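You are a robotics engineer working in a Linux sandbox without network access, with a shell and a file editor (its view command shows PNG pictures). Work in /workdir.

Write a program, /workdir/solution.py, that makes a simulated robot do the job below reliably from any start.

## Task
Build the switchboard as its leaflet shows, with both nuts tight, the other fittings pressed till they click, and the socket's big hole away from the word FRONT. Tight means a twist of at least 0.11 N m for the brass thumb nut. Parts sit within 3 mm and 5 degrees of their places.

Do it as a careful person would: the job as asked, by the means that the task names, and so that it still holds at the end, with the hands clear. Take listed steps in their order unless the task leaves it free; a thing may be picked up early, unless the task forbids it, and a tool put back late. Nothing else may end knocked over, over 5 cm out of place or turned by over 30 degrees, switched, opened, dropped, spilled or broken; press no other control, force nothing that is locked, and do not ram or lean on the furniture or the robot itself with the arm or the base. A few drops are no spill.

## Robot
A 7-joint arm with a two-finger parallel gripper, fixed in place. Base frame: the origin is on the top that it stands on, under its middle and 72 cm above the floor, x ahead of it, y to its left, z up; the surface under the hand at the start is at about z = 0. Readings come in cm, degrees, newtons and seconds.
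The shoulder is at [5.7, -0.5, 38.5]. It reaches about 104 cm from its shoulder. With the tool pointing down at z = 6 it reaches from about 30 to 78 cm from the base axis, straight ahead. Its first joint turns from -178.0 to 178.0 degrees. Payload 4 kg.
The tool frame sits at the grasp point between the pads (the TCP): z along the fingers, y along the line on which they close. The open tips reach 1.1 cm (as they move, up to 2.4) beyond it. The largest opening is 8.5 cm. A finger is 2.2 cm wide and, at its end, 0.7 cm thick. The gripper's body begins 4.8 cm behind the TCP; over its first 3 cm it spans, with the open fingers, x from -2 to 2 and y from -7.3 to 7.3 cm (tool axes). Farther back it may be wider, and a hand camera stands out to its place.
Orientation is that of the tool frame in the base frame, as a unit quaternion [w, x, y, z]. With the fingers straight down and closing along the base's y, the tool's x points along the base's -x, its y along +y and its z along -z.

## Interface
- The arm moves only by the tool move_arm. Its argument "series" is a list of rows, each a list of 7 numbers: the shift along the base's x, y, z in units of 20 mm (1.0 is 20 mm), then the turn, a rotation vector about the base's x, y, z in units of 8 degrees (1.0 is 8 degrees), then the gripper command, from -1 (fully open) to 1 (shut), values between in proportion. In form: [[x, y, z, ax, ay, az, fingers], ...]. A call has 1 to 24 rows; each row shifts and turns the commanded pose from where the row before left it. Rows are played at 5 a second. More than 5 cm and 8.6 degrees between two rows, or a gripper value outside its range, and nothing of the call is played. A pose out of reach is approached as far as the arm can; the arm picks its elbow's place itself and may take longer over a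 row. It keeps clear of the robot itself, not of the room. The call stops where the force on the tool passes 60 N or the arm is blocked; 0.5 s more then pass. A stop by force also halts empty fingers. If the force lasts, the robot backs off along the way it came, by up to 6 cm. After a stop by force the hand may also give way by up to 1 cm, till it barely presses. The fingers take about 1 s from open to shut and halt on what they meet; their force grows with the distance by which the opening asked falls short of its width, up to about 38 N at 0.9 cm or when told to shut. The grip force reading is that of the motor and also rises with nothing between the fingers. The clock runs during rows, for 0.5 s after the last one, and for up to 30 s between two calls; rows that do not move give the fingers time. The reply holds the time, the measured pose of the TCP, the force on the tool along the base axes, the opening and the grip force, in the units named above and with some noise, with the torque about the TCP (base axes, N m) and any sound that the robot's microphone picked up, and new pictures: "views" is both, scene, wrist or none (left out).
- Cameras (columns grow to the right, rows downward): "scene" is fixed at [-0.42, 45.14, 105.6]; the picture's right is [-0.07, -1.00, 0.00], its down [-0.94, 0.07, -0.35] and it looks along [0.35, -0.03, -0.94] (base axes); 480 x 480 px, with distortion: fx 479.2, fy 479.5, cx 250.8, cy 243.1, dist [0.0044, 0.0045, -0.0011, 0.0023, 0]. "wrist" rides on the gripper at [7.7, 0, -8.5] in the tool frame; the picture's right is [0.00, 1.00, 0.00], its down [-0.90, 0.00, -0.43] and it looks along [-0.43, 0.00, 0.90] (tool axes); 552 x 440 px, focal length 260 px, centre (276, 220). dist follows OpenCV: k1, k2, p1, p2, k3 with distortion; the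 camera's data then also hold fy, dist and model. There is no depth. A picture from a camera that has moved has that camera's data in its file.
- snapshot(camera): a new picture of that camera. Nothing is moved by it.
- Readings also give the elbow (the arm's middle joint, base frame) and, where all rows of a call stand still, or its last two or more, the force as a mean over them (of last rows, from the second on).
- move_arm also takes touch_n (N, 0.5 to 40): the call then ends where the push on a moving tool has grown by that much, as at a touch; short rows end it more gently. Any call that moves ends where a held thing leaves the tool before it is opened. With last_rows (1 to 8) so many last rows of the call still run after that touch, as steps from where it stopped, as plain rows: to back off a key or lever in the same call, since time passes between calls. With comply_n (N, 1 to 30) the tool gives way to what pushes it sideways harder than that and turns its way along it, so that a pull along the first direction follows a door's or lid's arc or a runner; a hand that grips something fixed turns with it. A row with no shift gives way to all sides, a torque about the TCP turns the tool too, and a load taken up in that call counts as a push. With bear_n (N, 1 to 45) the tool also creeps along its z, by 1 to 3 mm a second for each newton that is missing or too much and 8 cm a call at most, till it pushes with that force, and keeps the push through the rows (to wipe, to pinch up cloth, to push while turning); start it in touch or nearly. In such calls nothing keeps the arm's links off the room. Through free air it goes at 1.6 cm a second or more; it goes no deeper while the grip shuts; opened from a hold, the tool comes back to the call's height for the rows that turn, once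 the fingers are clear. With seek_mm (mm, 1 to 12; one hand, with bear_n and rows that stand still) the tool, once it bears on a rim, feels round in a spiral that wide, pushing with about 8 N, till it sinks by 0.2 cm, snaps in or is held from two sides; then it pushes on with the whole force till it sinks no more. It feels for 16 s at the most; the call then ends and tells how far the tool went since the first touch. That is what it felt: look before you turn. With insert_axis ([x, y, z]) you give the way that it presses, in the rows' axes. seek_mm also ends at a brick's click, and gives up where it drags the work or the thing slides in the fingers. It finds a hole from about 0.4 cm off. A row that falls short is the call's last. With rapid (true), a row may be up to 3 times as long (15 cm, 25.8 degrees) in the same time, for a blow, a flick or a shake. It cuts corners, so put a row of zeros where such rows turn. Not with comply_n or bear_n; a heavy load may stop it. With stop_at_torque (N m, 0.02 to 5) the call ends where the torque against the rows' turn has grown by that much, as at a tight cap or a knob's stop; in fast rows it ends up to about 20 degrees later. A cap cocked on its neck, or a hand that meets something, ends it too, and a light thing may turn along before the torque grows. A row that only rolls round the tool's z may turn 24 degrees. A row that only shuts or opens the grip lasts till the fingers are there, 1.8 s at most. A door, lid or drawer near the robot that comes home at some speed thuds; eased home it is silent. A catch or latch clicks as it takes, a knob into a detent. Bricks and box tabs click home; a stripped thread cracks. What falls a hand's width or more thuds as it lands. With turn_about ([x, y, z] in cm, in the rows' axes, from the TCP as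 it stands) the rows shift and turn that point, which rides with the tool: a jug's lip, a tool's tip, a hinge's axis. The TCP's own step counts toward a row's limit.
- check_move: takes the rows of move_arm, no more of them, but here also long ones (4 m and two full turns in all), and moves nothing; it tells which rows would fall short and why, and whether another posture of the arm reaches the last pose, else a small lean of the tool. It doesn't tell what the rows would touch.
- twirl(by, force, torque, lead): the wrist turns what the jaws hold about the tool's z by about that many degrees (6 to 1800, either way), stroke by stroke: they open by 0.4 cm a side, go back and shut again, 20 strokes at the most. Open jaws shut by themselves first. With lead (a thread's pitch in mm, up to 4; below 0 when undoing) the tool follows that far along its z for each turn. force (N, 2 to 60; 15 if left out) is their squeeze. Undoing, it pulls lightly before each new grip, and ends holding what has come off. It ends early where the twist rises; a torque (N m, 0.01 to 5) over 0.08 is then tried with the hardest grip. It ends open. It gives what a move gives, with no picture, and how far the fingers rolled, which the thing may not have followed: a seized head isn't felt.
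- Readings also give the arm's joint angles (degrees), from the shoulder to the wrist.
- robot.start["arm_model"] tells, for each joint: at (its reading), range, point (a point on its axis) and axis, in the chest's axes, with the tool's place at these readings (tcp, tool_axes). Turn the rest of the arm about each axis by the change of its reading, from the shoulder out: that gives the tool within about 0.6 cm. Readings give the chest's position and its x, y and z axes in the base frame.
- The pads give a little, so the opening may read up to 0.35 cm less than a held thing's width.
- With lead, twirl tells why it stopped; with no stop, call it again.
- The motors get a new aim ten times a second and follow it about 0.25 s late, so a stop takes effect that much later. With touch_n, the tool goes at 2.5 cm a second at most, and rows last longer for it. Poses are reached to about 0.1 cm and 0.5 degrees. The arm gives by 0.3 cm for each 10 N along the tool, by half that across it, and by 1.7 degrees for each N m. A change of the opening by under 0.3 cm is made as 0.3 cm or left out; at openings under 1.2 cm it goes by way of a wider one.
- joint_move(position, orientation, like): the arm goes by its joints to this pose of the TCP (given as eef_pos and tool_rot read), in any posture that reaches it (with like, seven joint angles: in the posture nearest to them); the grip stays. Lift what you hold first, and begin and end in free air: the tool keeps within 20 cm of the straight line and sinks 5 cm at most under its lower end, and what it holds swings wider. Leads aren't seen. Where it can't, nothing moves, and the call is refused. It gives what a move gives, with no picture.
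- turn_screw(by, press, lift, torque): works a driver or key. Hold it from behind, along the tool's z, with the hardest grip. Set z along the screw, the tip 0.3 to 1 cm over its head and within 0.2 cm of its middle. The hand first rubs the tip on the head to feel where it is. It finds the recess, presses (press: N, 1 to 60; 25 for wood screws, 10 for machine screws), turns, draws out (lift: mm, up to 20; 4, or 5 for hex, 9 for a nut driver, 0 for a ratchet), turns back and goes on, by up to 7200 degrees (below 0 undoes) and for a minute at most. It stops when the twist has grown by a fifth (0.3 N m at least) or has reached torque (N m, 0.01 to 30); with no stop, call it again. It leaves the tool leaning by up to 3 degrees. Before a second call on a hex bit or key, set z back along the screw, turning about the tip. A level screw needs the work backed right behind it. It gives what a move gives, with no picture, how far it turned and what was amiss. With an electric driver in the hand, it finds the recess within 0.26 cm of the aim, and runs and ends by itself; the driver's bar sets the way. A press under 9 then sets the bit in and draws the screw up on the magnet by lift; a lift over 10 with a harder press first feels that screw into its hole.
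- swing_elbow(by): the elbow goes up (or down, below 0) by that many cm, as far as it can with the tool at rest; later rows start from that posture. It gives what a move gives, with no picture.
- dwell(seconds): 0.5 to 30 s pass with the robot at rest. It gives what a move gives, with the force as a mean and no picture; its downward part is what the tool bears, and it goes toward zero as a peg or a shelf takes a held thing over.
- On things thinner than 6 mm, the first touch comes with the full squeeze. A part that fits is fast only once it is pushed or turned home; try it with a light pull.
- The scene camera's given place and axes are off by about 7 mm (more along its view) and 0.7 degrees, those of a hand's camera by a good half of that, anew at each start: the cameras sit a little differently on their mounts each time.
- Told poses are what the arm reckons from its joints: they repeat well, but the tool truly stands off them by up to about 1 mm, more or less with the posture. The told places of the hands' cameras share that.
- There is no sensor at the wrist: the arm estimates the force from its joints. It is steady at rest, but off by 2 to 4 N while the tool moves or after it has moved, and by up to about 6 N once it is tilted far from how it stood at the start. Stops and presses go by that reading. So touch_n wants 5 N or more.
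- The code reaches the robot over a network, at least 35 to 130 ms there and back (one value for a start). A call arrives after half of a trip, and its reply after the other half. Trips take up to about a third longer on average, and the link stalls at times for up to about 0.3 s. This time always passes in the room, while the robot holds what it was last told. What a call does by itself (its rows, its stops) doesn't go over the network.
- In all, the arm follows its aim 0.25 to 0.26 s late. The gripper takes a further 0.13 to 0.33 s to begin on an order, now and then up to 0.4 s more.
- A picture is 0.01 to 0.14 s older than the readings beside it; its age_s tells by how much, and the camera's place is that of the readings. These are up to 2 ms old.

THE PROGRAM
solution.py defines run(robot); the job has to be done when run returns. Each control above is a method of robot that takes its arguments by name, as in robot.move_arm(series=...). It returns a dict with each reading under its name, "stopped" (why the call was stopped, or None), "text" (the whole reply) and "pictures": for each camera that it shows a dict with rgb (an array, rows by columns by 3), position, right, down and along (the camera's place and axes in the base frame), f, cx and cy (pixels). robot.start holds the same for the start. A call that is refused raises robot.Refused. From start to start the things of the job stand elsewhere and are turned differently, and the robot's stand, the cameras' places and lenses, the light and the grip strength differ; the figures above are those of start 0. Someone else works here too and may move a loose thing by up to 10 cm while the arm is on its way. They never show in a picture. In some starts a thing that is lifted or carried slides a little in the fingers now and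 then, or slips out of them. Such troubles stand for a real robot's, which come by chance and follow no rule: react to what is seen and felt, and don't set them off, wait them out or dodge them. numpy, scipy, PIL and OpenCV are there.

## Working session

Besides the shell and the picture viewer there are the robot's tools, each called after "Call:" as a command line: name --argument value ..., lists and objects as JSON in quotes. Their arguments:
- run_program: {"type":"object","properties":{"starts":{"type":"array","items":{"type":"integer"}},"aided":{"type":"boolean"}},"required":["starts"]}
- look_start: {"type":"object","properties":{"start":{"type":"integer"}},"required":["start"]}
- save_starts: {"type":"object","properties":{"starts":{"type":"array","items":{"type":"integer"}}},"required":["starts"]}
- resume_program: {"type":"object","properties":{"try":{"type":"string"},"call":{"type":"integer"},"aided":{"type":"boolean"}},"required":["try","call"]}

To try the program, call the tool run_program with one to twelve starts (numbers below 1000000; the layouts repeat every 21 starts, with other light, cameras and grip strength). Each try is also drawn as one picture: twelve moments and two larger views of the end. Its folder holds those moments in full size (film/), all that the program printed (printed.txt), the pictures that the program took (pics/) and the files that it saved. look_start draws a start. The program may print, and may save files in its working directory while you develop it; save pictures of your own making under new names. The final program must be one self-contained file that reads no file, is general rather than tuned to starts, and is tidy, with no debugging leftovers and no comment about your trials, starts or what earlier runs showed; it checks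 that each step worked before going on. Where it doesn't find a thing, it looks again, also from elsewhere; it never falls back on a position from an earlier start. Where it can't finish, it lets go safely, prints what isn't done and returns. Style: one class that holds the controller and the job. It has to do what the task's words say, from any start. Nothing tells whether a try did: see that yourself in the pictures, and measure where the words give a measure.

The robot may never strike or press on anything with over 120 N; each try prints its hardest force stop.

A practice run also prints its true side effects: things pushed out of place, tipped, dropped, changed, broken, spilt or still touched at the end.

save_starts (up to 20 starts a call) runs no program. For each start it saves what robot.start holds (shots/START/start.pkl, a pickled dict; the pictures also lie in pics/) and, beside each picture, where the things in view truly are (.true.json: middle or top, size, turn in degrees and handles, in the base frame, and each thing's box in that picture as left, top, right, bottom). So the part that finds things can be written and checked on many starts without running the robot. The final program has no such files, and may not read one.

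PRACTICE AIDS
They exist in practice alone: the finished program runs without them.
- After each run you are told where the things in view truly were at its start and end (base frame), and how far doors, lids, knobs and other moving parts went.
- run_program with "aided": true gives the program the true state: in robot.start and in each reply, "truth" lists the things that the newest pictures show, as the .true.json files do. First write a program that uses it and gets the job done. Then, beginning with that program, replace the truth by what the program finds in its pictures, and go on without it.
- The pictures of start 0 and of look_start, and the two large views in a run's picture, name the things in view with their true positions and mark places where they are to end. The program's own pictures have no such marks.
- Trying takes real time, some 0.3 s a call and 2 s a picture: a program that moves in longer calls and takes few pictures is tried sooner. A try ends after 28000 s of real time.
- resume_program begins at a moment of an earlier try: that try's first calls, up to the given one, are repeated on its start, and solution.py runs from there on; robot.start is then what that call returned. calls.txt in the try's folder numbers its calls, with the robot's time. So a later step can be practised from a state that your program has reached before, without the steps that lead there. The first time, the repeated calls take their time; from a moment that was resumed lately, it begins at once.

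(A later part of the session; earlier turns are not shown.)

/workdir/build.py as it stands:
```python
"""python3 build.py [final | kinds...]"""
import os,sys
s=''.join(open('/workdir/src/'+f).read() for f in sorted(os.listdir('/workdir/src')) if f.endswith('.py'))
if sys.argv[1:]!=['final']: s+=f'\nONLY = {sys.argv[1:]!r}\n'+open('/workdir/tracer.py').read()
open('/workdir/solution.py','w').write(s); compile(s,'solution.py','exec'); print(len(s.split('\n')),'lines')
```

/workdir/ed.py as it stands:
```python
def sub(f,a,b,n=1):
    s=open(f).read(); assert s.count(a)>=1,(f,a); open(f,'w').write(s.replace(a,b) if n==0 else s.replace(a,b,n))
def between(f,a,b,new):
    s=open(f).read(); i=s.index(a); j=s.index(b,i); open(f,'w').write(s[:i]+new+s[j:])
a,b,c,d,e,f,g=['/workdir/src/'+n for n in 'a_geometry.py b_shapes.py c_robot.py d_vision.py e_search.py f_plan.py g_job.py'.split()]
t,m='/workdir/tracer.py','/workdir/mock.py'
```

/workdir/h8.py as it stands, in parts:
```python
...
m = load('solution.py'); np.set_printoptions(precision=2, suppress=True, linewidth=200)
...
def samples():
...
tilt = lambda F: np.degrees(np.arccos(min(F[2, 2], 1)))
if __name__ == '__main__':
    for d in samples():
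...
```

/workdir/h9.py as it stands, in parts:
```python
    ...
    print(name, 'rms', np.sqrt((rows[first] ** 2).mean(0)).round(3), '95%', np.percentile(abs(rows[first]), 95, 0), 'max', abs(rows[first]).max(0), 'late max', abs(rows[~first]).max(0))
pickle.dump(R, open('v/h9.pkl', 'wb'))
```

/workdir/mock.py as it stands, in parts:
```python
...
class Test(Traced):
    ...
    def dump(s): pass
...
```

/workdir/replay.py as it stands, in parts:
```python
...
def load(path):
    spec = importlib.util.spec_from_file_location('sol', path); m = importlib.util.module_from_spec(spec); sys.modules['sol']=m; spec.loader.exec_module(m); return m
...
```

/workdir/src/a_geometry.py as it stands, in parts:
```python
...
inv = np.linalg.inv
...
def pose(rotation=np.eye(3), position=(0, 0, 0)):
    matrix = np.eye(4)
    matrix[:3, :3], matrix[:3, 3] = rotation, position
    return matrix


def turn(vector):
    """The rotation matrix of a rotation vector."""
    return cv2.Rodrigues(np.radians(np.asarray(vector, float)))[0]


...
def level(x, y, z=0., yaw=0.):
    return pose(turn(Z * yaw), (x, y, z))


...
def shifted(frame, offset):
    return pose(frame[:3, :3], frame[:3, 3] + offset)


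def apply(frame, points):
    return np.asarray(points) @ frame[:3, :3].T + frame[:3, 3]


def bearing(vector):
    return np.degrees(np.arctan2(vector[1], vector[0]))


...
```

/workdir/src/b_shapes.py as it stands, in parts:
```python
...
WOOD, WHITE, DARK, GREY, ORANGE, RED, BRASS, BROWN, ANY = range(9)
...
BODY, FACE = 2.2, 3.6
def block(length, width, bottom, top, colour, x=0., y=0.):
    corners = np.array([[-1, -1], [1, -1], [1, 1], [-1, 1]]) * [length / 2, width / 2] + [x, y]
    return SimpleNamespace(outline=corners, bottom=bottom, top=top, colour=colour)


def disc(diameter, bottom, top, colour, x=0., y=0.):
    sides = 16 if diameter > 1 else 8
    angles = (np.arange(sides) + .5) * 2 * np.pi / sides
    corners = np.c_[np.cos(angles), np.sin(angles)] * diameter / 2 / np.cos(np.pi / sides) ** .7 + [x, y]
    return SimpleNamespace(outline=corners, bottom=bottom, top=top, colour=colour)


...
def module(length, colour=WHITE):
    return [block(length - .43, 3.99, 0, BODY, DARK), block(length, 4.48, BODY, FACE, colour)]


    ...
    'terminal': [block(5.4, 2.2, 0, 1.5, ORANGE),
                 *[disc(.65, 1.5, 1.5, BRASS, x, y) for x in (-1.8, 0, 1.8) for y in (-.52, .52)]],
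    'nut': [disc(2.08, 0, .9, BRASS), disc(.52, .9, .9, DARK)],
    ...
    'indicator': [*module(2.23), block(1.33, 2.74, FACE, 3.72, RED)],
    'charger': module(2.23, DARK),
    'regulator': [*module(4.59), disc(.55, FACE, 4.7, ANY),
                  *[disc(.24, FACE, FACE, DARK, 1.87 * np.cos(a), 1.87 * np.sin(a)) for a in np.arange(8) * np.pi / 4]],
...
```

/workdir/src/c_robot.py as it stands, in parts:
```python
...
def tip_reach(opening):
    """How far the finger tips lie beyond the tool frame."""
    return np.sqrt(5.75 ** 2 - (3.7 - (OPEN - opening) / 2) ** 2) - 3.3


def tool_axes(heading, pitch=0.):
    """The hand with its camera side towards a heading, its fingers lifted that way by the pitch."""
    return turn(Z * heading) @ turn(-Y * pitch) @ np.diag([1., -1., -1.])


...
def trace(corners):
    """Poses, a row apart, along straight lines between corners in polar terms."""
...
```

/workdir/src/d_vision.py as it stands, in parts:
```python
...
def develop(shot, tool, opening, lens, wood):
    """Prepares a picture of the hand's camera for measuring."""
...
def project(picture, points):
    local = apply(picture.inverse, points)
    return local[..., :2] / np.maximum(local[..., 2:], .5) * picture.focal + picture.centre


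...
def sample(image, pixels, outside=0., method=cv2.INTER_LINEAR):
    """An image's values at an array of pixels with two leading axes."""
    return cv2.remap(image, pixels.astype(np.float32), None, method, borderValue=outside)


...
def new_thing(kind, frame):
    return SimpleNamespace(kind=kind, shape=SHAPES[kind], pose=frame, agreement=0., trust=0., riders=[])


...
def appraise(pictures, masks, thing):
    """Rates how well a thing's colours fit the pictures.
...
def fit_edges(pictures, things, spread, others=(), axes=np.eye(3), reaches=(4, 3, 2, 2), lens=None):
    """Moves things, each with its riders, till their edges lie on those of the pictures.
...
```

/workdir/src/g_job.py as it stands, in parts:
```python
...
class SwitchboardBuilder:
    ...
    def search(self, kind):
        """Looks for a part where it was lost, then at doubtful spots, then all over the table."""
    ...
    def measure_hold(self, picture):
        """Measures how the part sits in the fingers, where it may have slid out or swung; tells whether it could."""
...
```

```bash
cd /workdir && grep -A1 -m3 measure_hold runs/027_start10/trace.txt | cut -c1-250; grep -A1 measure_hold runs/027_start10/trace.txt | tail -2| cut -c1-250; python3 - <<'E'
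import pickle
D = pickle.load(open('/workdir/runs/027_start10/holds.pkl','rb'))
print([t for t in D[5]['truth'] if t['name'].startswith(('grid', 'switchb', 'base', 'surface'))], [t['name'] for t in D[5]['truth']])
E
```

```text
#25 t81 measure_hold(pic) -> True [ 0.33 -0.    3.07] rot[-8.57  0.   -0.  ] terminal[31.91 25.25  8.64] y91.8 up1.00 ag0.68 tr1.24
#25 t81 follow_assembly([1]) -> True base[31.76 25.34  3.7 ] y-88.1 up1.00 ag0.82 tr1.14
--
#65 t155 measure_hold(pic) -> True [ 0.06 -2.31  3.11] rot[-7.76  0.23 -0.  ] grid[31.42 25.13  8.46] y-86.9 up1.00 ag0.53 tr0.80
#65 t155 follow_assembly([1]) -> False base[31.76 25.34  3.7 ] y-88.1 up1.00 ag0.35 tr1.14
--
#68 t175 measure_hold(pic) -> True [ 0.08 -2.31  3.06] rot[-8.44  0.31 -0.  ] grid[33.08 25.57  9.06] y-92.8 up1.00 ag0.49 tr0.80
#68 t175 follow_assembly([1]) -> True base[33.01 25.63  3.7 ] y-92.5 up1.00 ag0.80 tr1.14
#355 t1070 measure_hold(pic) -> True [0.27 0.08 4.64] rot[-1.04 -0.02 -0.  ] charger[32.67 16.12 11.25] y-92.8 up1.00 ag0.71 tr1.41
#355 t1070 follow_assembly([1]) -> True base[33.04 26.03  3.7 ] y-92.3 up1.00 ag0.82 tr1.14 grid[33.03 25.74  6.  ] y-92.4 up1.00 ag0.84 tr1.46
[{'name': 'switchboard base', 'centre': [32.9, 25.6, 3.7], 'size': [32.0, 8.4, 7.4], 'yaw': -92.0, 'tilt': 0, 'foot_top_z': [0.0, 7.4]}, {'name': 'grid frame', 'centre': [32.9, 25.7, 6.0], 'size': [28.0, 5.5, 0.8], 'yaw': -93.0, 'tilt': 0, 'foot_top_z': [5.6, 6.4]}] ['switchboard base', 'grid frame', 'terminal block', 'brass thumb nut', 'brass thumb nut', 'rocker module', 'rocker module', 'rocker module', 'fan regulator module', 'red indicator module', 'socket module', 'black charger module', 'cover plate', 'regulator knob', 'steel thumb nut', 'steel thumb nut']
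```

```bash
cd /workdir && cat > h10.py <<'E'
from h8 import *
import re, os
def carriers(run):
    L = open(run + '/trace.txt').read().split('\n'); out = []
    for i, l in enumerate(L):
        if ' measure_hold(' in l:
            n = L[i + 1]; r = {}
            if 'follow_assembly' in n and '-> True' in n:
                for k in ('base', 'grid'):
                    q = re.search(k + r'\[([^\]]*)\]', n)
                    if q: r[k] = np.array(q.group(1).split(), float)
            out.append(r)
    return out
def with_carriers():
    S = samples(); C = {}
    for d in S:
        if d['run'] not in C:
            C[d['run']] = carriers(d['run']); H = pickle.load(open(d['run'] + '/holds.pkl', 'rb')); C[d['run']] = dict(zip([h['name'] for h in H], C[d['run']]))
        r = C[d['run']].get(d['name'], {}); k = 'base' if d['kind'] in ('terminal', 'grid', 'nut') else 'grid'
        t = [t for t in d['truth'] if t['name'].startswith('switchb' if k == 'base' else 'grid')]
        d['ce'] = (r[k] - np.array(t[0]['centre'])) @ m.tool_axes(m.bearing(d['tool'][:3, 0])) if k in r and t else np.full(3, np.nan)
    return S
def report(S, R):
    ce = np.array([d['ce'] for d in S]); first = np.array([d['nth'] <= 1 for d in S]); kinds = np.array([d['kind'] for d in S])
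    for name, rows in R.items():
        x = rows[:, 0] - ce[:, 0]; ok = ~np.isnan(x)
        print(name.ljust(5), ' '.join(f"{k[:4]} {np.mean(x[s]):+.2f}±{np.std(x[s]):.2f}/{np.abs(x[s]).max():.2f}" for k in ('terminal', 'grid', 'nut', 'rocker', 'charger', 'regulator', 'socket', 'cover', 'knob') for s in [ok & first & (kinds == k)]))
if __name__ == '__main__':
    report(with_carriers(), pickle.load(open('v/h9.pkl', 'rb')))
E
python3 h10.py
```

```text
take  term +0.02±0.10/0.35 grid +0.02±0.06/0.17 nut +0.01±0.08/0.21 rock -0.04±0.11/0.31 char -0.00±0.17/0.34 regu -0.01±0.07/0.15 sock -0.04±0.13/0.33 cove +0.01±0.08/0.14 knob +0.04±0.06/0.15
old   term -0.06±0.06/0.19 grid -0.00±0.05/0.14 nut +0.00±0.07/0.19 rock -0.02±0.06/0.20 char +0.01±0.14/0.37 regu +0.01±0.05/0.12 sock -0.00±0.05/0.09 cove -0.00±0.10/0.20 knob +0.06±0.04/0.11
t1    term +0.00±0.09/0.35 grid +0.00±0.04/0.14 nut +0.02±0.07/0.21 rock -0.03±0.09/0.24 char +0.00±0.17/0.35 regu -0.00±0.05/0.10 sock -0.01±0.10/0.32 cove +0.01±0.08/0.16 knob +0.04±0.05/0.14
t2    term +0.01±0.10/0.35 grid +0.00±0.04/0.14 nut +0.01±0.08/0.21 rock -0.04±0.10/0.30 char +0.00±0.17/0.34 regu -0.01±0.06/0.13 sock -0.03±0.13/0.33 cove +0.01±0.08/0.15 knob +0.04±0.06/0.15
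t3    term +0.01±0.10/0.35 grid +0.00±0.05/0.16 nut +0.01±0.07/0.21 rock -0.04±0.10/0.29 char -0.00±0.17/0.35 regu -0.01±0.06/0.13 sock -0.03±0.12/0.33 cove +0.01±0.08/0.15 knob +0.04±0.06/0.15
t4    term -0.02±0.08/0.34 grid -0.01±0.05/0.18 nut +0.01±0.06/0.18 rock -0.03±0.08/0.28 char +0.00±0.18/0.38 regu +0.00±0.05/0.10 sock -0.01±0.10/0.31 cove +0.01±0.09/0.16 knob +0.05±0.05/0.12
```

```bash
cd /workdir && cat > h11.py <<'E'
from h10 import *
import sys
S = with_carriers()
for d in S: d['P'] = m.develop(d['shot'], d['tool'], d['opening'], d['lens'], d['wood'])
def guesses(d, spread, slides, pitches, reaches=(5, 3, 2)):
    tool = d['tool']; start = tool @ d['take']
    pivot = tool @ m.pose(position=m.Z * (m.tip_reach(d['width']) - .4)); G = []
    for slide, pitch in m.product(slides, pitches):
        g = m.new_thing(d['kind'], m.shifted(pivot @ m.pose(m.turn(m.Y * pitch)) @ m.inv(pivot) @ start, -m.Z * slide))
        axes = m.tool_axes(m.bearing(tool[:3, 0]))
        m.fit_edges([d['P']], [g], spread, axes=axes, reaches=reaches)
        motion = m.inv(pivot) @ g.pose @ m.inv(start) @ pivot
        ag = g.agreement; m.appraise([d['P']], [d['P'].clear], g)
        e = (m.apply(g.pose, d['mid']) - np.array(d['t']['centre'])) @ axes
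        G.append([*e, tilt(g.pose) - d['t']['tilt'], ag, g.quality, *motion[:3, 3], motion[0, 2], slide])
    return np.array(G)
V = dict(
  a=((.15, .06, .2, .4, 1., .6), (0, .45, .9), (0,)),
  b=((.15, .06, .06, .4, 1., .6), (0, .45, .9), (0,)),
  c=((.15, .06, .1, .4, 1.5, .6), (0, .45, .9), (0,)),
  d=((.2, .06, .03, .4, .6, .6), (0, .25, .5, .8), (0,)),
  e=((.15, .06, .2, .4, 3., .6), (0, .45, .9), (0,)),
  f=((.2, .03, .1, .4, 1., .6), (0, .45, .9), (0,), (4, 2, 2)),
)
for name in sys.argv[1:]:
    pickle.dump([guesses(d, *V[name]) for d in S], open(f'v/h11{name}.pkl', 'wb'))
E
(python3 h11.py a b c & python3 h11.py d e f; wait)
cat > h12.py <<'E'
from h10 import *
S = with_carriers(); R = {}
for name in 'abcdef':
    G = pickle.load(open(f'v/h11{name}.pkl', 'rb'))
    for k, (sl, q) in dict(o=(.22, 0), p=(.35, 0), q=(.22, .5)).items():
        rows = np.array([g[(g[:, 4] + q * g[:, 5] - .6 * abs(g[:, 6]) * (k == 'o') - np.maximum(-.6 * g[:, 8], sl * g[:, 8]) - .5 * abs(g[:, 9])).argmax(), :4] for g in G])
        R[name + k] = rows; first = np.array([d['nth'] <= 1 for d in S]); x = rows[:, 0] - np.array([d['ce'][0] for d in S]); ok = ~np.isnan(x)
        print(name + k, 'x rms %.3f 97%% %.2f max %.2f late %.2f' % (np.sqrt((x[ok & first] ** 2).mean()), np.percentile(abs(x[ok & first]), 97), abs(x[ok & first]).max(), abs(x[ok & ~first]).max()), 'z rms %.3f max %.2f' % (np.sqrt((rows[:, 2] ** 2).mean()), abs(rows[:, 2]).max()), 'tilt rms %.2f max %.1f' % (np.sqrt((rows[:, 3] ** 2).mean()), abs(rows[:, 3]).max()))
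report(S, R)
E
python3 h12.py
```

```text
ao x rms 0.074 97% 0.19 max 0.41 late 0.46 z rms 0.085 max 0.45 tilt rms 1.02 max 6.3
ap x rms 0.077 97% 0.19 max 0.41 late 0.43 z rms 0.084 max 0.66 tilt rms 1.02 max 6.1
aq x rms 0.075 97% 0.19 max 0.41 late 0.46 z rms 0.083 max 0.45 tilt rms 1.01 max 6.3
bo x rms 0.084 97% 0.20 max 0.45 late 0.47 z rms 0.091 max 0.48 tilt rms 1.02 max 6.3
bp x rms 0.079 97% 0.20 max 0.43 late 0.47 z rms 0.083 max 0.48 tilt rms 1.01 max 6.1
bq x rms 0.085 97% 0.20 max 0.45 late 0.47 z rms 0.093 max 0.48 tilt rms 1.02 max 6.3
co x rms 0.080 97% 0.18 max 0.42 late 0.45 z rms 0.085 max 0.46 tilt rms 1.06 max 6.0
cp x rms 0.078 97% 0.17 max 0.42 late 0.45 z rms 0.080 max 0.46 tilt rms 1.06 max 6.0
cq x rms 0.079 97% 0.17 max 0.42 late 0.45 z rms 0.088 max 0.46 tilt rms 1.07 max 6.3
do x rms 0.078 97% 0.21 max 0.43 late 0.47 z rms 0.080 max 0.51 tilt rms 1.02 max 6.2
dp x rms 0.080 97% 0.22 max 0.44 late 0.47 z rms 0.083 max 0.54 tilt rms 1.02 max 6.2
dq x rms 0.087 97% 0.24 max 0.45 late 0.47 z rms 0.097 max 0.54 tilt rms 1.03 max 6.5
eo x rms 0.078 97% 0.19 max 0.40 late 0.38 z rms 0.084 max 0.35 tilt rms 1.54 max 6.3
ep x rms 0.079 97% 0.20 max 0.40 late 0.38 z rms 0.088 max 0.67 tilt rms 1.54 max 5.9
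eq x rms 0.077 97% 0.19 max 0.40 late 0.38 z rms 0.082 max 0.35 tilt rms 1.54 max 6.3
fo x rms 0.090 97% 0.22 max 0.44 late 0.47 z rms 0.108 max 0.70 tilt rms 1.01 max 6.1
fp x rms 0.092 97% 0.23 max 0.44 late 0.46 z rms 0.101 max 0.50 tilt rms 1.03 max 6.1
fq x rms 0.095 97% 0.25 max 0.44 late 0.46 z rms 0.110 max 0.57 tilt rms 1.02 max 6.1
ao    term -0.03±0.06/0.31 grid +0.00±0.05/0.13 nut +0.02±0.07/0.21 rock -0.02±0.06/0.20 char -0.01±0.15/0.41 regu +0.00±0.05/0.11 sock -0.01±0.04/0.09 cove +0.02±0.11/0.24 knob +0.05±0.04/0.10
ap    term -0.04±0.06/0.31 grid +0.00±0.05/0.13 nut +0.02±0.07/0.21 rock -0.01±0.07/0.33 char -0.01±0.15/0.41 regu +0.01±0.05/0.11 sock -0.01±0.04/0.09 cove +0.02±0.11/0.24 knob +0.05±0.04/0.10
aq    term -0.04±0.06/0.31 grid +0.00±0.05/0.13 nut +0.02±0.07/0.21 rock -0.02±0.06/0.20 char -0.01±0.15/0.41 regu +0.01±0.05/0.11 sock -0.01±0.04/0.09 cove +0.02±0.11/0.24 knob +0.05±0.04/0.10
bo    term -0.04±0.08/0.45 grid +0.00±0.05/0.16 nut +0.01±0.07/0.22 rock -0.01±0.07/0.22 char -0.02±0.19/0.43 regu +0.01±0.05/0.10 sock -0.01±0.04/0.07 cove +0.02±0.11/0.22 knob +0.06±0.05/0.14
bp    term -0.03±0.06/0.30 grid +0.00±0.05/0.14 nut +0.01±0.07/0.22 rock -0.01±0.07/0.22 char +0.00±0.17/0.43 regu +0.01±0.05/0.10 sock -0.01±0.04/0.07 cove +0.02±0.11/0.22 knob +0.06±0.05/0.14
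bq    term -0.04±0.08/0.45 grid +0.00±0.05/0.16 nut -0.00±0.07/0.22 rock -0.01±0.07/0.22 char -0.02±0.19/0.43 regu +0.01±0.05/0.10 sock -0.01±0.04/0.07 cove +0.02±0.11/0.22 knob +0.06±0.05/0.14
co    term -0.05±0.07/0.40 grid +0.00±0.05/0.16 nut +0.01±0.07/0.18 rock -0.02±0.07/0.22 char -0.02±0.17/0.42 regu +0.01±0.05/0.11 sock -0.01±0.04/0.07 cove +0.03±0.10/0.23 knob +0.06±0.05/0.12
cp    term -0.04±0.06/0.30 grid +0.00±0.05/0.14 nut +0.01±0.07/0.18 rock -0.01±0.06/0.20 char -0.02±0.17/0.42 regu +0.01±0.05/0.11 sock -0.01±0.04/0.07 cove +0.03±0.10/0.23 knob +0.06±0.05/0.12
cq    term -0.05±0.07/0.40 grid +0.00±0.05/0.16 nut +0.01±0.07/0.18 rock -0.01±0.06/0.20 char -0.02±0.17/0.42 regu +0.01±0.05/0.11 sock -0.01±0.04/0.07 cove +0.03±0.10/0.23 knob +0.06±0.05/0.12
do    term -0.04±0.08/0.29 grid -0.01±0.05/0.16 nut +0.00±0.06/0.24 rock +0.01±0.06/0.21 char +0.02±0.14/0.43 regu +0.01±0.05/0.10 sock -0.01±0.04/0.08 cove +0.04±0.14/0.25 knob +0.06±0.06/0.14
dp    term -0.04±0.07/0.29 grid -0.00±0.05/0.15 nut +0.00±0.06/0.24 rock +0.01±0.06/0.21 char +0.01±0.17/0.44 regu +0.01±0.05/0.10 sock -0.01±0.04/0.08 cove +0.04±0.14/0.25 knob +0.06±0.06/0.14
dq    term -0.05±0.09/0.28 grid -0.00±0.05/0.15 nut -0.00±0.06/0.24 rock +0.00±0.07/0.32 char -0.02±0.19/0.45 regu +0.01±0.05/0.10 sock -0.01±0.04/0.08 cove +0.04±0.14/0.25 knob +0.06±0.06/0.14
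eo    term -0.06±0.05/0.28 grid +0.00±0.05/0.16 nut +0.01±0.07/0.19 rock -0.02±0.06/0.20 char -0.00±0.15/0.40 regu +0.01±0.05/0.12 sock -0.01±0.04/0.07 cove +0.02±0.11/0.23 knob +0.06±0.04/0.11
ep    term -0.06±0.05/0.28 grid +0.00±0.05/0.14 nut +0.01±0.07/0.19 rock -0.01±0.07/0.32 char +0.00±0.15/0.40 regu +0.01±0.05/0.12 sock -0.01±0.04/0.07 cove +0.02±0.11/0.23 knob +0.06±0.04/0.11
eq    term -0.06±0.05/0.28 grid +0.00±0.05/0.16 nut +0.01±0.07/0.19 rock -0.02±0.06/0.20 char +0.00±0.15/0.40 regu +0.01±0.05/0.12 sock -0.01±0.04/0.07 cove +0.02±0.11/0.23 knob +0.06±0.04/0.11
fo    term -0.04±0.08/0.41 grid -0.00±0.05/0.18 nut +0.01±0.07/0.20 rock -0.03±0.08/0.24 char -0.02±0.20/0.44 regu +0.01±0.05/0.11 sock -0.02±0.05/0.12 cove +0.03±0.13/0.29 knob +0.05±0.05/0.13
fp    term -0.05±0.09/0.41 grid -0.00±0.04/0.14 nut +0.00±0.07/0.20 rock -0.02±0.08/0.24 char -0.01±0.19/0.44 regu +0.01±0.05/0.11 sock -0.02±0.05/0.12 cove +0.03±0.13/0.29 knob +0.05±0.05/0.13
fq    term -0.06±0.09/0.41 grid -0.00±0.05/0.18 nut +0.00±0.07/0.20 rock -0.03±0.08/0.25 char -0.02±0.20/0.44 regu +0.01±0.05/0.11 sock -0.02±0.05/0.12 cove +0.03±0.13/0.29 knob +0.05±0.05/0.13
```

```bash
cd /workdir && cat > h13.py <<'E'
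from h10 import *
import cv2
S = with_carriers(); G = pickle.load(open('v/h11a.pkl', 'rb')); ims = []
kind = sys.argv[1]
for d, g in zip(S, G):
    if d['kind'] != kind or d['nth']: continue
    print(d['run'][6:], d['name'][:3], 'take err', ((m.apply(d['tool'] @ d['take'], d['mid']) - np.array(d['t']['centre'])) @ m.tool_axes(m.bearing(d['tool'][:3, 0])) - d['ce'])[0].round(2), [((r[0] - d['ce'][0]).round(2), r[2].round(2), r[4].round(2)) for r in g[:2]].__repr__().replace('np.float64', ''))
    P = m.develop(d['shot'], d['tool'], d['opening'], d['lens'], d['wood'])
    F = d['tool'] @ d['take']; c = m.project(P, m.apply(F, d['mid'])).astype(int); Zm = 3
    im = cv2.resize(P.rgb[c[1] - 55:c[1] + 55, c[0] - 62:c[0] + 62, ::-1], None, fx=Zm, fy=Zm, interpolation=cv2.INTER_CUBIC)
    im = (255 * (im / 255.) ** .7).astype(np.uint8)
    cv2.putText(im, d['run'][6:] + ' ' + d['name'][:3], (4, 14), 0, .5, (0, 255, 255), 1)
    ims.append(im)
ims = ims[-12:]
cv2.imwrite('v/h13.png', np.vstack([np.hstack(ims[i:i + 4]) for i in range(0, len(ims) - 3, 4)]))
E
python3 h13.py charger
```

```text
21_start0 373 take err -0.04 [((0.03), (0.03), (0.62)), ((0.01), (0.38), (0.57))]
24_start12 362 take err 0.03 [((-0.03), (0.1), (0.59)), ((0.03), (0.54), (0.44))]
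24_start2 346 take err 0.02 [((0.02), (0.15), (0.63)), ((0.03), (0.52), (0.51))]
24_start4 360 take err -0.14 [((-0.02), (0.01), (0.8)), ((-0.1), (0.1), (0.68))]
24_start6 359 take err -0.01 [((0.06), (0.09), (0.64)), ((0.01), (0.14), (0.66))]
27_start10 399 take err 0.14 [((-0.02), (0.04), (0.71)), ((0.01), (0.39), (0.34))]
27_start11 413 take err 0.11 [((0.04), (0.12), (0.62)), ((0.11), (0.54), (0.59))]
27_start14 341 take err 0.32 [((0.41), (0.07), (0.44)), ((0.32), (0.44), (0.36))]
27_start14 379 take err -0.01 [((-0.04), (0.06), (0.79)), ((-0.07), (0.37), (0.45))]
27_start16 407 take err -0.04 [((-0.05), (0.09), (0.61)), ((-0.02), (0.43), (0.33))]
27_start17 338 take err 0.23 [((0.1), (0.01), (0.61)), ((0.23), (0.39), (0.17))]
27_start18 428 take err -0.21 [((-0.12), (0.09), (0.69)), ((-0.17), (0.2), (0.67))]
27_start5 405 take err 0.06 [((0.02), (0.12), (0.64)), ((0.03), (0.5), (0.53))]
27_start7 339 take err -0.06 [((-0.05), (0.12), (0.68)), ((-0.06), (0.51), (0.48))]
27_start8 312 take err -0.27 [((-0.29), (0.28), (0.72)), ((-0.32), (0.37), (0.66))]
27_start9 311 take err 0.06 [((0.03), (0.08), (0.61)), ((0.02), (0.39), (0.44))]
```

View /workdir/v/h13.png

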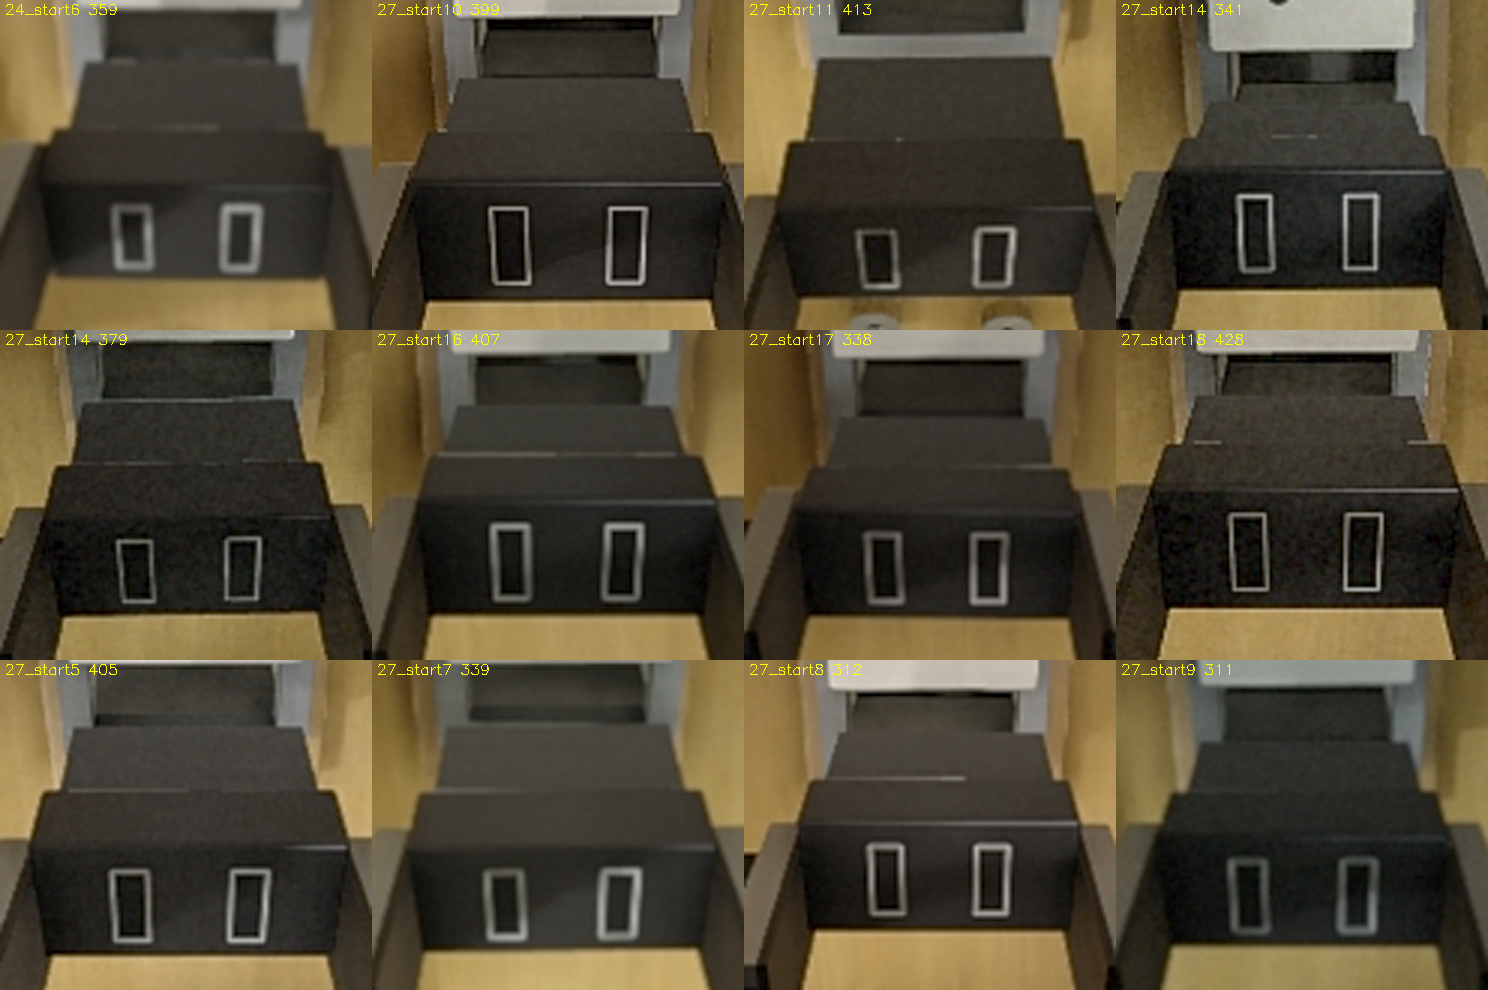

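```bash
cd /workdir && cat > h14.py <<'E'
from h10 import *
import cv2
S = samples(); kind, top, hx, hy = sys.argv[1], float(sys.argv[2]), float(sys.argv[3]), float(sys.argv[4]); acc = []
for d in S:
    if d['kind'] != kind or d['nth']: continue
    P = m.develop(d['shot'], d['tool'], d['opening'], d['lens'], d['wood'])
    g = m.new_thing(kind, d['tool'] @ d['take'])
    m.fit_edges([P], [g], (.15, .06, .05, .4, .3, .6), axes=d['tool'][:3, :3], reaches=(5, 3, 2))
    F = g.pose if g.pose[:3, 0] @ d['tool'][:3, 0] + g.pose[:3, 1] @ d['tool'][:3, 0] > 0 else g.pose @ m.level(0, 0, 0, 180)
    xs, ys = np.arange(-hx, hx, .01), np.arange(-hy, hy, .01)
    pts = np.dstack([*np.meshgrid(xs, ys), np.full((len(ys), len(xs)), top)])
    acc.append(m.sample(P.rgb, m.project(P, m.apply(F, pts)), method=cv2.INTER_CUBIC).astype(np.float32))
A = np.median(acc, 0); A = (255 * (A / A.max()) ** .7).astype(np.uint8)[..., ::-1].copy()
for v in np.arange(-3, 3.1, .5):
    cv2.line(A, (int((v + hx) * 100), 0), (int((v + hx) * 100), 8), (0, 255, 0)); cv2.line(A, (0, int((v + hy) * 100)), (8, int((v + hy) * 100)), (0, 255, 0))
cv2.imwrite('v/h14.png', np.hstack([A] + [a[..., ::-1].astype(np.uint8) for a in acc[-1:]]))
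g = np.median(acc, 0)[..., 1]
if kind == 'charger':
    print(np.round(g[int((hy + .9) * 100), 60:240:4])); print(np.round(g[130:370:3, int(hx * 100)]))
E
python3 h14.py charger 3.6 1.5 2.5; cp v/h14.png v/a.png; python3 h13.py terminal | tail -15; python3 h14.py terminal 1.5 3.2 2.5;  python3 -c "
import cv2,numpy as np
a=cv2.imread('v/a.png');b=cv2.imread('v/h14.png');c=cv2.imread('v/h13.png')[330:]
t=np.hstack([a,b])[:, :c.shape[1]]
cv2.imwrite('v/a.png',np.vstack([t,c]))"
```

```text
[18. 20. 36. 62. 80. 52. 24. 12.  6.  6.  6.  6.  6.  5.  7.  8.  8.  6.  6.  8.  8.  8.  8.  8.  8.  8.  8.  9. 10.  9.  8.  8.  8.  8.  6. 16. 39. 50. 46. 32. 19. 10. 12. 14. 14.]
[28. 52. 86. 79. 58. 32. 12. 10. 12. 12. 12. 12. 12. 12. 10. 10. 14. 28. 58. 80. 83. 46. 24. 19. 16. 18. 18. 18. 18. 18. 19. 16. 16. 16. 16. 16. 15. 14. 15. 17. 17. 16. 15. 16. 15. 16. 16. 16. 16.
 17. 15. 16. 16. 12. 12. 15. 16. 24. 54. 66. 57. 31. 11.  8.  8.  8.  8.  8.  8.  8.  8.  8.  6. 12. 36. 55. 62. 46. 22. 11.]
24_start4 032 take err -0.01 [((-0.02), (0.01), (0.58)), ((-0.02), (0.45), (0.34))]
24_start5 033 take err 0.09 [((-0.01), (0.06), (0.76)), ((-0.06), (0.23), (0.61))]
24_start6 034 take err 0.09 [((0.01), (-0.04), (0.66)), ((0.13), (0.43), (0.19))]
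24_start7 033 take err 0.06 [((0.0), (0.0), (0.72)), ((-0.07), (0.36), (0.34))]
27_start10 035 take err -0.35 [((-0.38), (0.15), (0.4)), ((-0.31), (0.29), (0.65))]
27_start11 033 take err -0.15 [((-0.07), (0.04), (0.62)), ((-0.27), (0.32), (0.56))]
27_start13 031 take err 0.15 [((0.0), (0.02), (0.7)), ((0.13), (0.56), (0.38))]
27_start14 029 take err 0.1 [((0.04), (0.05), (0.65)), ((0.17), (0.46), (0.37))]
27_start16 050 take err -0.08 [((-0.08), (0.02), (0.72)), ((-0.14), (0.48), (0.25))]
27_start17 051 take err -0.14 [((-0.13), (0.1), (0.68)), ((-0.19), (0.19), (0.71))]
27_start18 046 take err 0.1 [((0.02), (-0.01), (0.63)), ((0.07), (0.41), (0.23))]
27_start5 033 take err 0.01 [((-0.04), (-0.02), (0.75)), ((-0.11), (0.14), (0.76))]
27_start7 033 take err 0.04 [((-0.04), (-0.0), (0.81)), ((0.11), (0.51), (0.32))]
27_start8 032 take err -0.02 [((-0.06), (0.06), (0.53)), ((-0.15), (0.27), (0.55))]
27_start9 031 take err -0.1 [((-0.04), (0.04), (0.76)), ((-0.11), (0.19), (0.69))]
```

View /workdir/v/a.png

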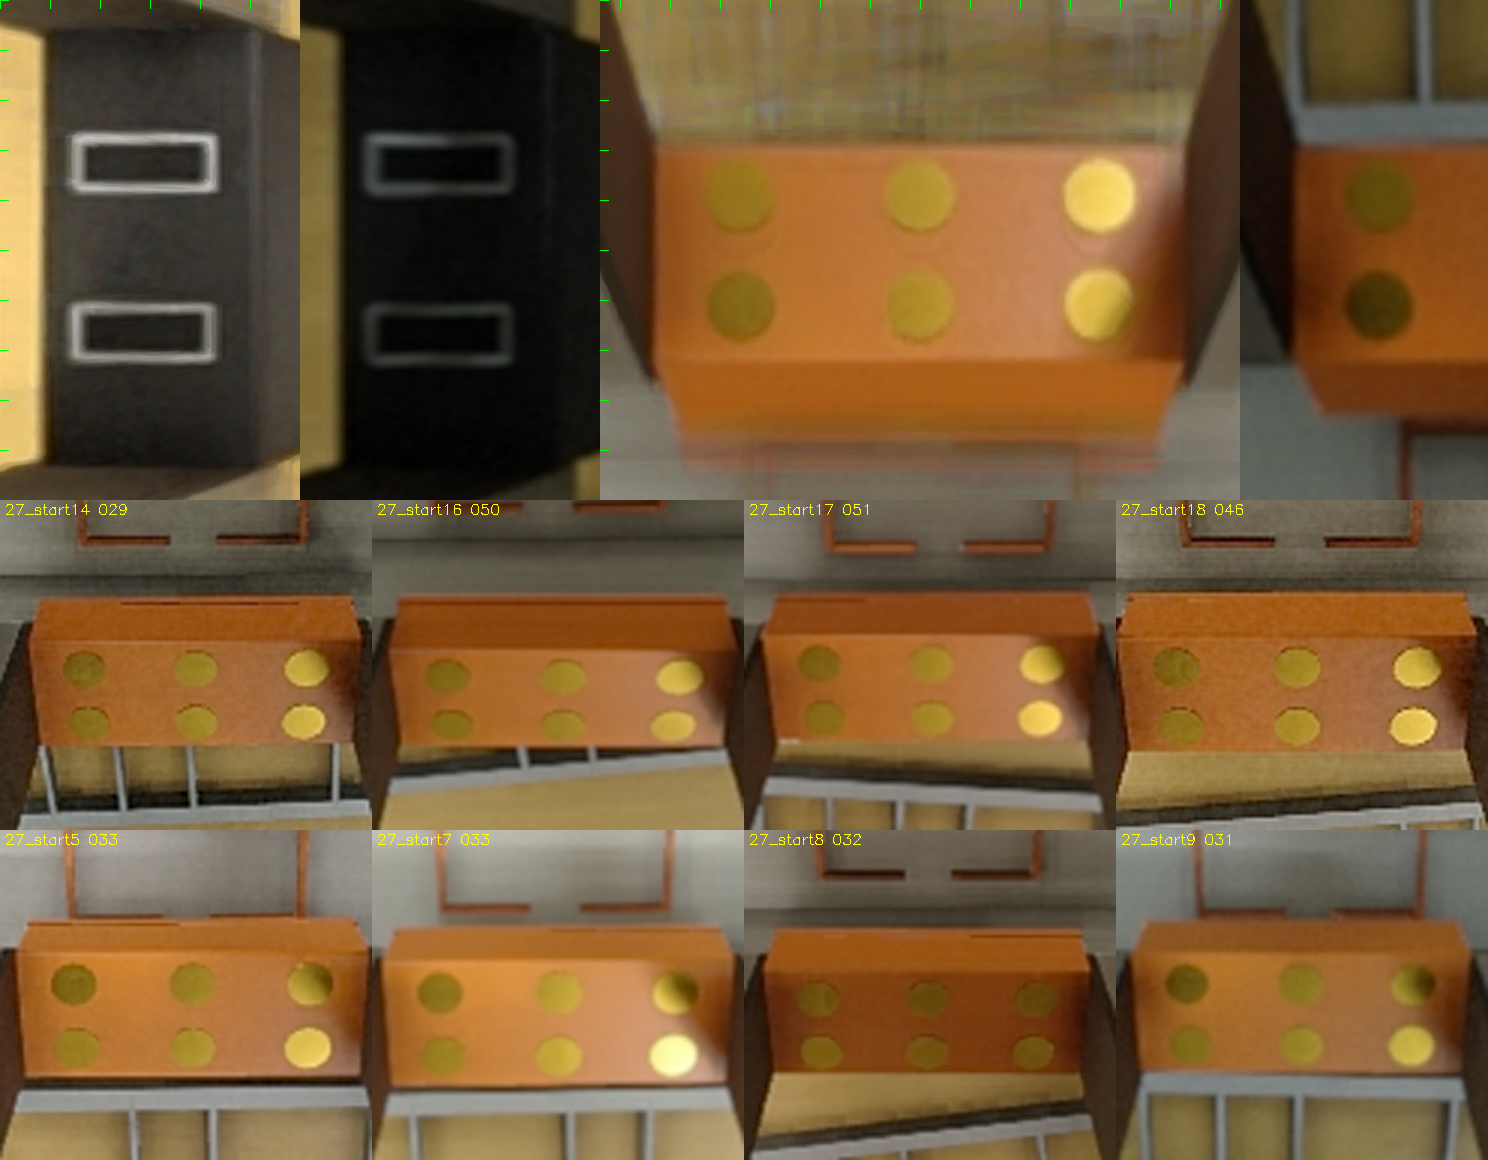

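```bash
cd /workdir && cat > e36.py <<'E'
from ed import *
sub(b, """    'charger': module(2.23, DARK),
""", """    'charger': [*module(2.23, DARK), *[block(length, width, FACE, FACE, colour, y=y) for y in (-.86, .86)
                                       for length, width, colour in ((1.5, .64, ANY), (1.22, .4, DARK))]],
""")
sub(b, "disc(.65, 1.5, 1.5, BRASS, x, y) for x in (-1.8, 0, 1.8) for y in (-.52, .52)", "disc(.69, 1.5, 1.5, BRASS, x, y) for x in (-1.8, 0, 1.8) for y in (-.55, .55)")
E
PYTHONPATH=. python3 e36.py; python3 build.py
python3 - <<'E'
s = open('/workdir/h11.py').read()
s = s.replace("m.shifted(pivot @ m.pose(m.turn(m.Y * pitch)) @ m.inv(pivot) @ start, -m.Z * slide)", "m.shifted(start, -m.Z * slide + tool[:3, 0] * pitch)")
s = s[:s.index("V = dict(")] + """V = dict(
  a=((.15, .06, .2, .4, 1., .6), (0, .45, .9), (0,)),
  b=((.15, .06, .2, .4, 1., .6), (0, .45, .9), (0, .3, -.3)),
  c=((.15, .06, .1, .4, 1.5, .6), (0, .45, .9), (0, .3, -.3)),
  d=((.15, .06, .1, .4, 1.5, .6), (0, .45, .9), (0, .3, -.3), (3, 2, 2)),
)
""" + s[s.index("for name in sys"):]
open('/workdir/h11.py', 'w').write(s)
s = open('/workdir/h12.py').read().replace("'abcdef'", "'abcd'").replace("dict(o=(.22, 0), p=(.35, 0), q=(.22, .5))", "dict(o=(.22, 0), p=(.22, 0), q=(.35, 0))")
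open('/workdir/h12.py', 'w').write(s)
E
(python3 h11.py a b & python3 h11.py c d; wait); python3 h12.py
```

```text
1883 lines
ao x rms 0.074 97% 0.19 max 0.40 late 0.38 z rms 0.082 max 0.35 tilt rms 1.01 max 6.3
ap x rms 0.075 97% 0.19 max 0.40 late 0.38 z rms 0.089 max 0.66 tilt rms 1.01 max 6.3
aq x rms 0.075 97% 0.19 max 0.40 late 0.38 z rms 0.083 max 0.66 tilt rms 1.01 max 6.1
bo x rms 0.078 97% 0.19 max 0.40 late 0.16 z rms 0.083 max 0.39 tilt rms 1.01 max 6.3
bp x rms 0.105 97% 0.30 max 0.56 late 0.18 z rms 0.093 max 0.66 tilt rms 1.03 max 6.6
bq x rms 0.096 97% 0.25 max 0.50 late 0.18 z rms 0.089 max 0.66 tilt rms 1.02 max 6.6
co x rms 0.068 97% 0.16 max 0.40 late 0.20 z rms 0.069 max 0.39 tilt rms 1.01 max 6.0
cp x rms 0.094 97% 0.25 max 0.50 late 0.43 z rms 0.070 max 0.31 tilt rms 1.03 max 6.6
cq x rms 0.099 97% 0.25 max 0.60 late 0.43 z rms 0.079 max 0.58 tilt rms 1.03 max 6.6
do x rms 0.073 97% 0.20 max 0.40 late 0.20 z rms 0.089 max 0.56 tilt rms 1.04 max 6.0
dp x rms 0.098 97% 0.26 max 0.50 late 0.23 z rms 0.096 max 0.58 tilt rms 1.06 max 6.6
dq x rms 0.090 97% 0.24 max 0.50 late 0.51 z rms 0.089 max 0.58 tilt rms 1.05 max 6.6
ao    term -0.05±0.06/0.25 grid +0.00±0.05/0.13 nut +0.02±0.07/0.21 rock -0.02±0.06/0.20 char -0.03±0.13/0.40 regu +0.00±0.05/0.11 sock -0.01±0.04/0.09 cove +0.02±0.11/0.24 knob +0.05±0.04/0.10
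ap    term -0.05±0.06/0.25 grid +0.00±0.05/0.13 nut +0.02±0.07/0.21 rock -0.01±0.07/0.33 char -0.03±0.13/0.40 regu +0.01±0.05/0.11 sock -0.01±0.04/0.09 cove +0.02±0.11/0.24 knob +0.05±0.04/0.10
aq    term -0.05±0.06/0.25 grid +0.00±0.05/0.13 nut +0.02±0.07/0.21 rock -0.01±0.07/0.33 char -0.03±0.13/0.40 regu +0.01±0.05/0.11 sock -0.01±0.04/0.09 cove +0.02±0.11/0.24 knob +0.05±0.04/0.10
bo    term -0.05±0.06/0.25 grid +0.00±0.05/0.13 nut +0.02±0.07/0.21 rock -0.02±0.07/0.26 char -0.03±0.13/0.40 regu -0.02±0.05/0.13 sock -0.01±0.04/0.07 cove +0.00±0.10/0.20 knob +0.07±0.06/0.19
bp    term -0.08±0.09/0.31 grid -0.01±0.09/0.41 nut -0.00±0.07/0.21 rock +0.00±0.07/0.33 char -0.05±0.05/0.14 regu -0.01±0.05/0.13 sock -0.00±0.05/0.08 cove -0.11±0.29/0.56 knob +0.06±0.08/0.19
bq    term -0.05±0.07/0.25 grid -0.02±0.10/0.41 nut +0.01±0.07/0.21 rock +0.01±0.07/0.33 char -0.04±0.06/0.14 regu -0.00±0.06/0.13 sock -0.00±0.04/0.07 cove -0.06±0.27/0.50 knob +0.06±0.08/0.19
co    term -0.05±0.07/0.40 grid -0.01±0.05/0.16 nut +0.01±0.07/0.18 rock -0.00±0.06/0.20 char -0.02±0.06/0.17 regu +0.00±0.05/0.11 sock -0.01±0.04/0.07 cove -0.00±0.10/0.20 knob +0.07±0.05/0.16
cp    term -0.05±0.06/0.29 grid -0.01±0.09/0.41 nut +0.00±0.08/0.24 rock +0.00±0.06/0.20 char -0.01±0.04/0.10 regu +0.01±0.05/0.11 sock +0.00±0.04/0.07 cove -0.03±0.30/0.50 knob +0.07±0.05/0.16
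cq    term -0.05±0.05/0.12 grid -0.02±0.10/0.41 nut +0.01±0.08/0.24 rock -0.00±0.10/0.60 char -0.01±0.05/0.10 regu +0.01±0.05/0.11 sock +0.01±0.04/0.07 cove -0.03±0.30/0.50 knob +0.07±0.05/0.16
do    term -0.04±0.07/0.40 grid -0.03±0.07/0.26 nut +0.01±0.07/0.20 rock -0.00±0.07/0.20 char -0.04±0.09/0.34 regu +0.01±0.05/0.11 sock -0.00±0.04/0.07 cove +0.00±0.10/0.20 knob +0.05±0.04/0.13
dp    term -0.05±0.06/0.29 grid -0.04±0.10/0.42 nut +0.01±0.07/0.25 rock +0.00±0.06/0.20 char -0.06±0.16/0.43 regu +0.01±0.05/0.11 sock -0.00±0.04/0.07 cove -0.05±0.25/0.50 knob +0.04±0.07/0.16
dq    term -0.04±0.05/0.14 grid -0.04±0.10/0.42 nut +0.01±0.07/0.25 rock +0.01±0.07/0.30 char -0.01±0.06/0.16 regu +0.01±0.05/0.11 sock -0.00±0.04/0.07 cove -0.05±0.25/0.50 knob +0.04±0.07/0.16
```

```bash
cd /workdir && cat > h12.py <<'E'
from h10 import *
S = with_carriers(); R = {}
G = pickle.load(open(f'v/h11c.pkl', 'rb')); first = np.array([d['nth'] <= 1 for d in S])
for side, sl, q, lng in m.product((.1, .2, .3, .45), (.22, .35, .5), (0,), (0, 1)):
        GG = [g[::3] if lng and d['kind'] in m.LONG else g for d, g in zip(S, G)]
        rows = np.array([g[(g[:, 4] + q * g[:, 5] - side * abs(g[:, 6]) - np.maximum(-.6 * g[:, 8], sl * g[:, 8]) - .5 * abs(g[:, 9])).argmax(), :4] for g in GG])
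        x = rows[:, 0] - np.array([d['ce'][0] for d in S]); ok = ~np.isnan(x)
        print(side, sl, q, lng, 'x rms %.3f 97%% %.2f max %.2f late %.2f' % (np.sqrt((x[ok & first] ** 2).mean()), np.percentile(abs(x[ok & first]), 97), abs(x[ok & first]).max(), abs(x[ok & ~first]).max()), 'z rms %.3f max %.2f' % (np.sqrt((rows[:, 2] ** 2).mean()), abs(rows[:, 2]).max()), [(S[i]['run'][6:] + '_' + S[i]['name'][:3] + S[i]['kind'][:3], float(x[i].round(2))) for i in np.flatnonzero(abs(x) > .23)][:4])
E
python3 h12.py
```

```text
0.1 0.22 0 0 x rms 0.079 97% 0.17 max 0.50 late 0.43 z rms 0.070 max 0.31 [('19_start7_106nut', -0.24), ('21_start0_390cov', -0.3), ('24_start1_260roc', 0.43), ('24_start2_382cov', -0.5)]
0.1 0.22 0 1 x rms 0.068 97% 0.16 max 0.29 late 0.43 z rms 0.072 max 0.35 [('19_start7_106nut', -0.24), ('24_start1_260roc', 0.43), ('27_start17_053ter', -0.29)]
0.1 0.35 0 0 x rms 0.080 97% 0.16 max 0.50 late 0.43 z rms 0.068 max 0.30 [('19_start7_106nut', -0.24), ('21_start0_390cov', -0.3), ('24_start1_260roc', 0.43), ('24_start2_382cov', -0.5)]
0.1 0.35 0 1 x rms 0.065 97% 0.14 max 0.24 late 0.43 z rms 0.068 max 0.30 [('19_start7_106nut', -0.24), ('24_start1_260roc', 0.43)]
0.1 0.5 0 0 x rms 0.091 97% 0.21 max 0.60 late 0.49 z rms 0.090 max 0.58 [('19_start7_106nut', -0.24), ('21_start0_201roc', 0.23), ('21_start0_390cov', -0.3), ('21_start6_197roc', -0.6)]
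0.1 0.5 0 1 x rms 0.077 97% 0.16 max 0.60 late 0.49 z rms 0.081 max 0.47 [('19_start7_106nut', -0.24), ('21_start0_201roc', 0.23), ('21_start6_197roc', -0.6), ('24_start1_257roc', 0.49)]
0.2 0.22 0 0 x rms 0.066 97% 0.16 max 0.24 late 0.43 z rms 0.069 max 0.30 [('19_start7_106nut', -0.24), ('24_start1_260roc', 0.43)]
0.2 0.22 0 1 x rms 0.066 97% 0.16 max 0.24 late 0.43 z rms 0.071 max 0.35 [('19_start7_106nut', -0.24), ('24_start1_260roc', 0.43)]
0.2 0.35 0 0 x rms 0.065 97% 0.14 max 0.24 late 0.43 z rms 0.068 max 0.30 [('19_start7_106nut', -0.24), ('24_start1_260roc', 0.43)]
0.2 0.35 0 1 x rms 0.066 97% 0.14 max 0.24 late 0.43 z rms 0.067 max 0.30 [('19_start7_106nut', -0.24), ('24_start1_260roc', 0.43)]
0.2 0.5 0 0 x rms 0.076 97% 0.16 max 0.60 late 0.43 z rms 0.086 max 0.58 [('19_start7_106nut', -0.24), ('21_start6_197roc', -0.6), ('24_start1_260roc', 0.43), ('27_start11_074gri', -0.24)]
0.2 0.5 0 1 x rms 0.075 97% 0.14 max 0.60 late 0.43 z rms 0.079 max 0.47 [('19_start7_106nut', -0.24), ('21_start6_197roc', -0.6), ('24_start1_260roc', 0.43)]
0.3 0.22 0 0 x rms 0.068 97% 0.15 max 0.36 late 0.18 z rms 0.069 max 0.35 [('19_start7_106nut', -0.24), ('27_start10_035ter', -0.36)]
0.3 0.22 0 1 x rms 0.068 97% 0.15 max 0.36 late 0.18 z rms 0.069 max 0.35 [('19_start7_106nut', -0.24), ('27_start10_035ter', -0.36)]
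0.3 0.35 0 0 x rms 0.064 97% 0.14 max 0.24 late 0.20 z rms 0.065 max 0.30 [('19_start7_106nut', -0.24)]
0.3 0.35 0 1 x rms 0.065 97% 0.14 max 0.24 late 0.20 z rms 0.065 max 0.30 [('19_start7_106nut', -0.24)]
0.3 0.5 0 0 x rms 0.076 97% 0.16 max 0.60 late 0.43 z rms 0.082 max 0.58 [('19_start7_106nut', -0.24), ('21_start6_197roc', -0.6), ('24_start1_260roc', 0.43), ('27_start11_074gri', -0.24)]
0.3 0.5 0 1 x rms 0.075 97% 0.14 max 0.60 late 0.43 z rms 0.076 max 0.47 [('19_start7_106nut', -0.24), ('21_start6_197roc', -0.6), ('24_start1_260roc', 0.43)]
0.45 0.22 0 0 x rms 0.069 97% 0.16 max 0.40 late 0.20 z rms 0.069 max 0.39 [('27_start10_035ter', -0.4)]
0.45 0.22 0 1 x rms 0.069 97% 0.16 max 0.40 late 0.20 z rms 0.069 max 0.39 [('27_start10_035ter', -0.4)]
0.45 0.35 0 0 x rms 0.064 97% 0.14 max 0.20 late 0.20 z rms 0.065 max 0.26 []
0.45 0.35 0 1 x rms 0.065 97% 0.14 max 0.23 late 0.20 z rms 0.065 max 0.26 []
0.45 0.5 0 0 x rms 0.075 97% 0.16 max 0.60 late 0.20 z rms 0.080 max 0.58 [('21_start6_197roc', -0.6), ('27_start11_074gri', -0.24)]
0.45 0.5 0 1 x rms 0.074 97% 0.14 max 0.60 late 0.20 z rms 0.074 max 0.47 [('21_start6_197roc', -0.6)]
```

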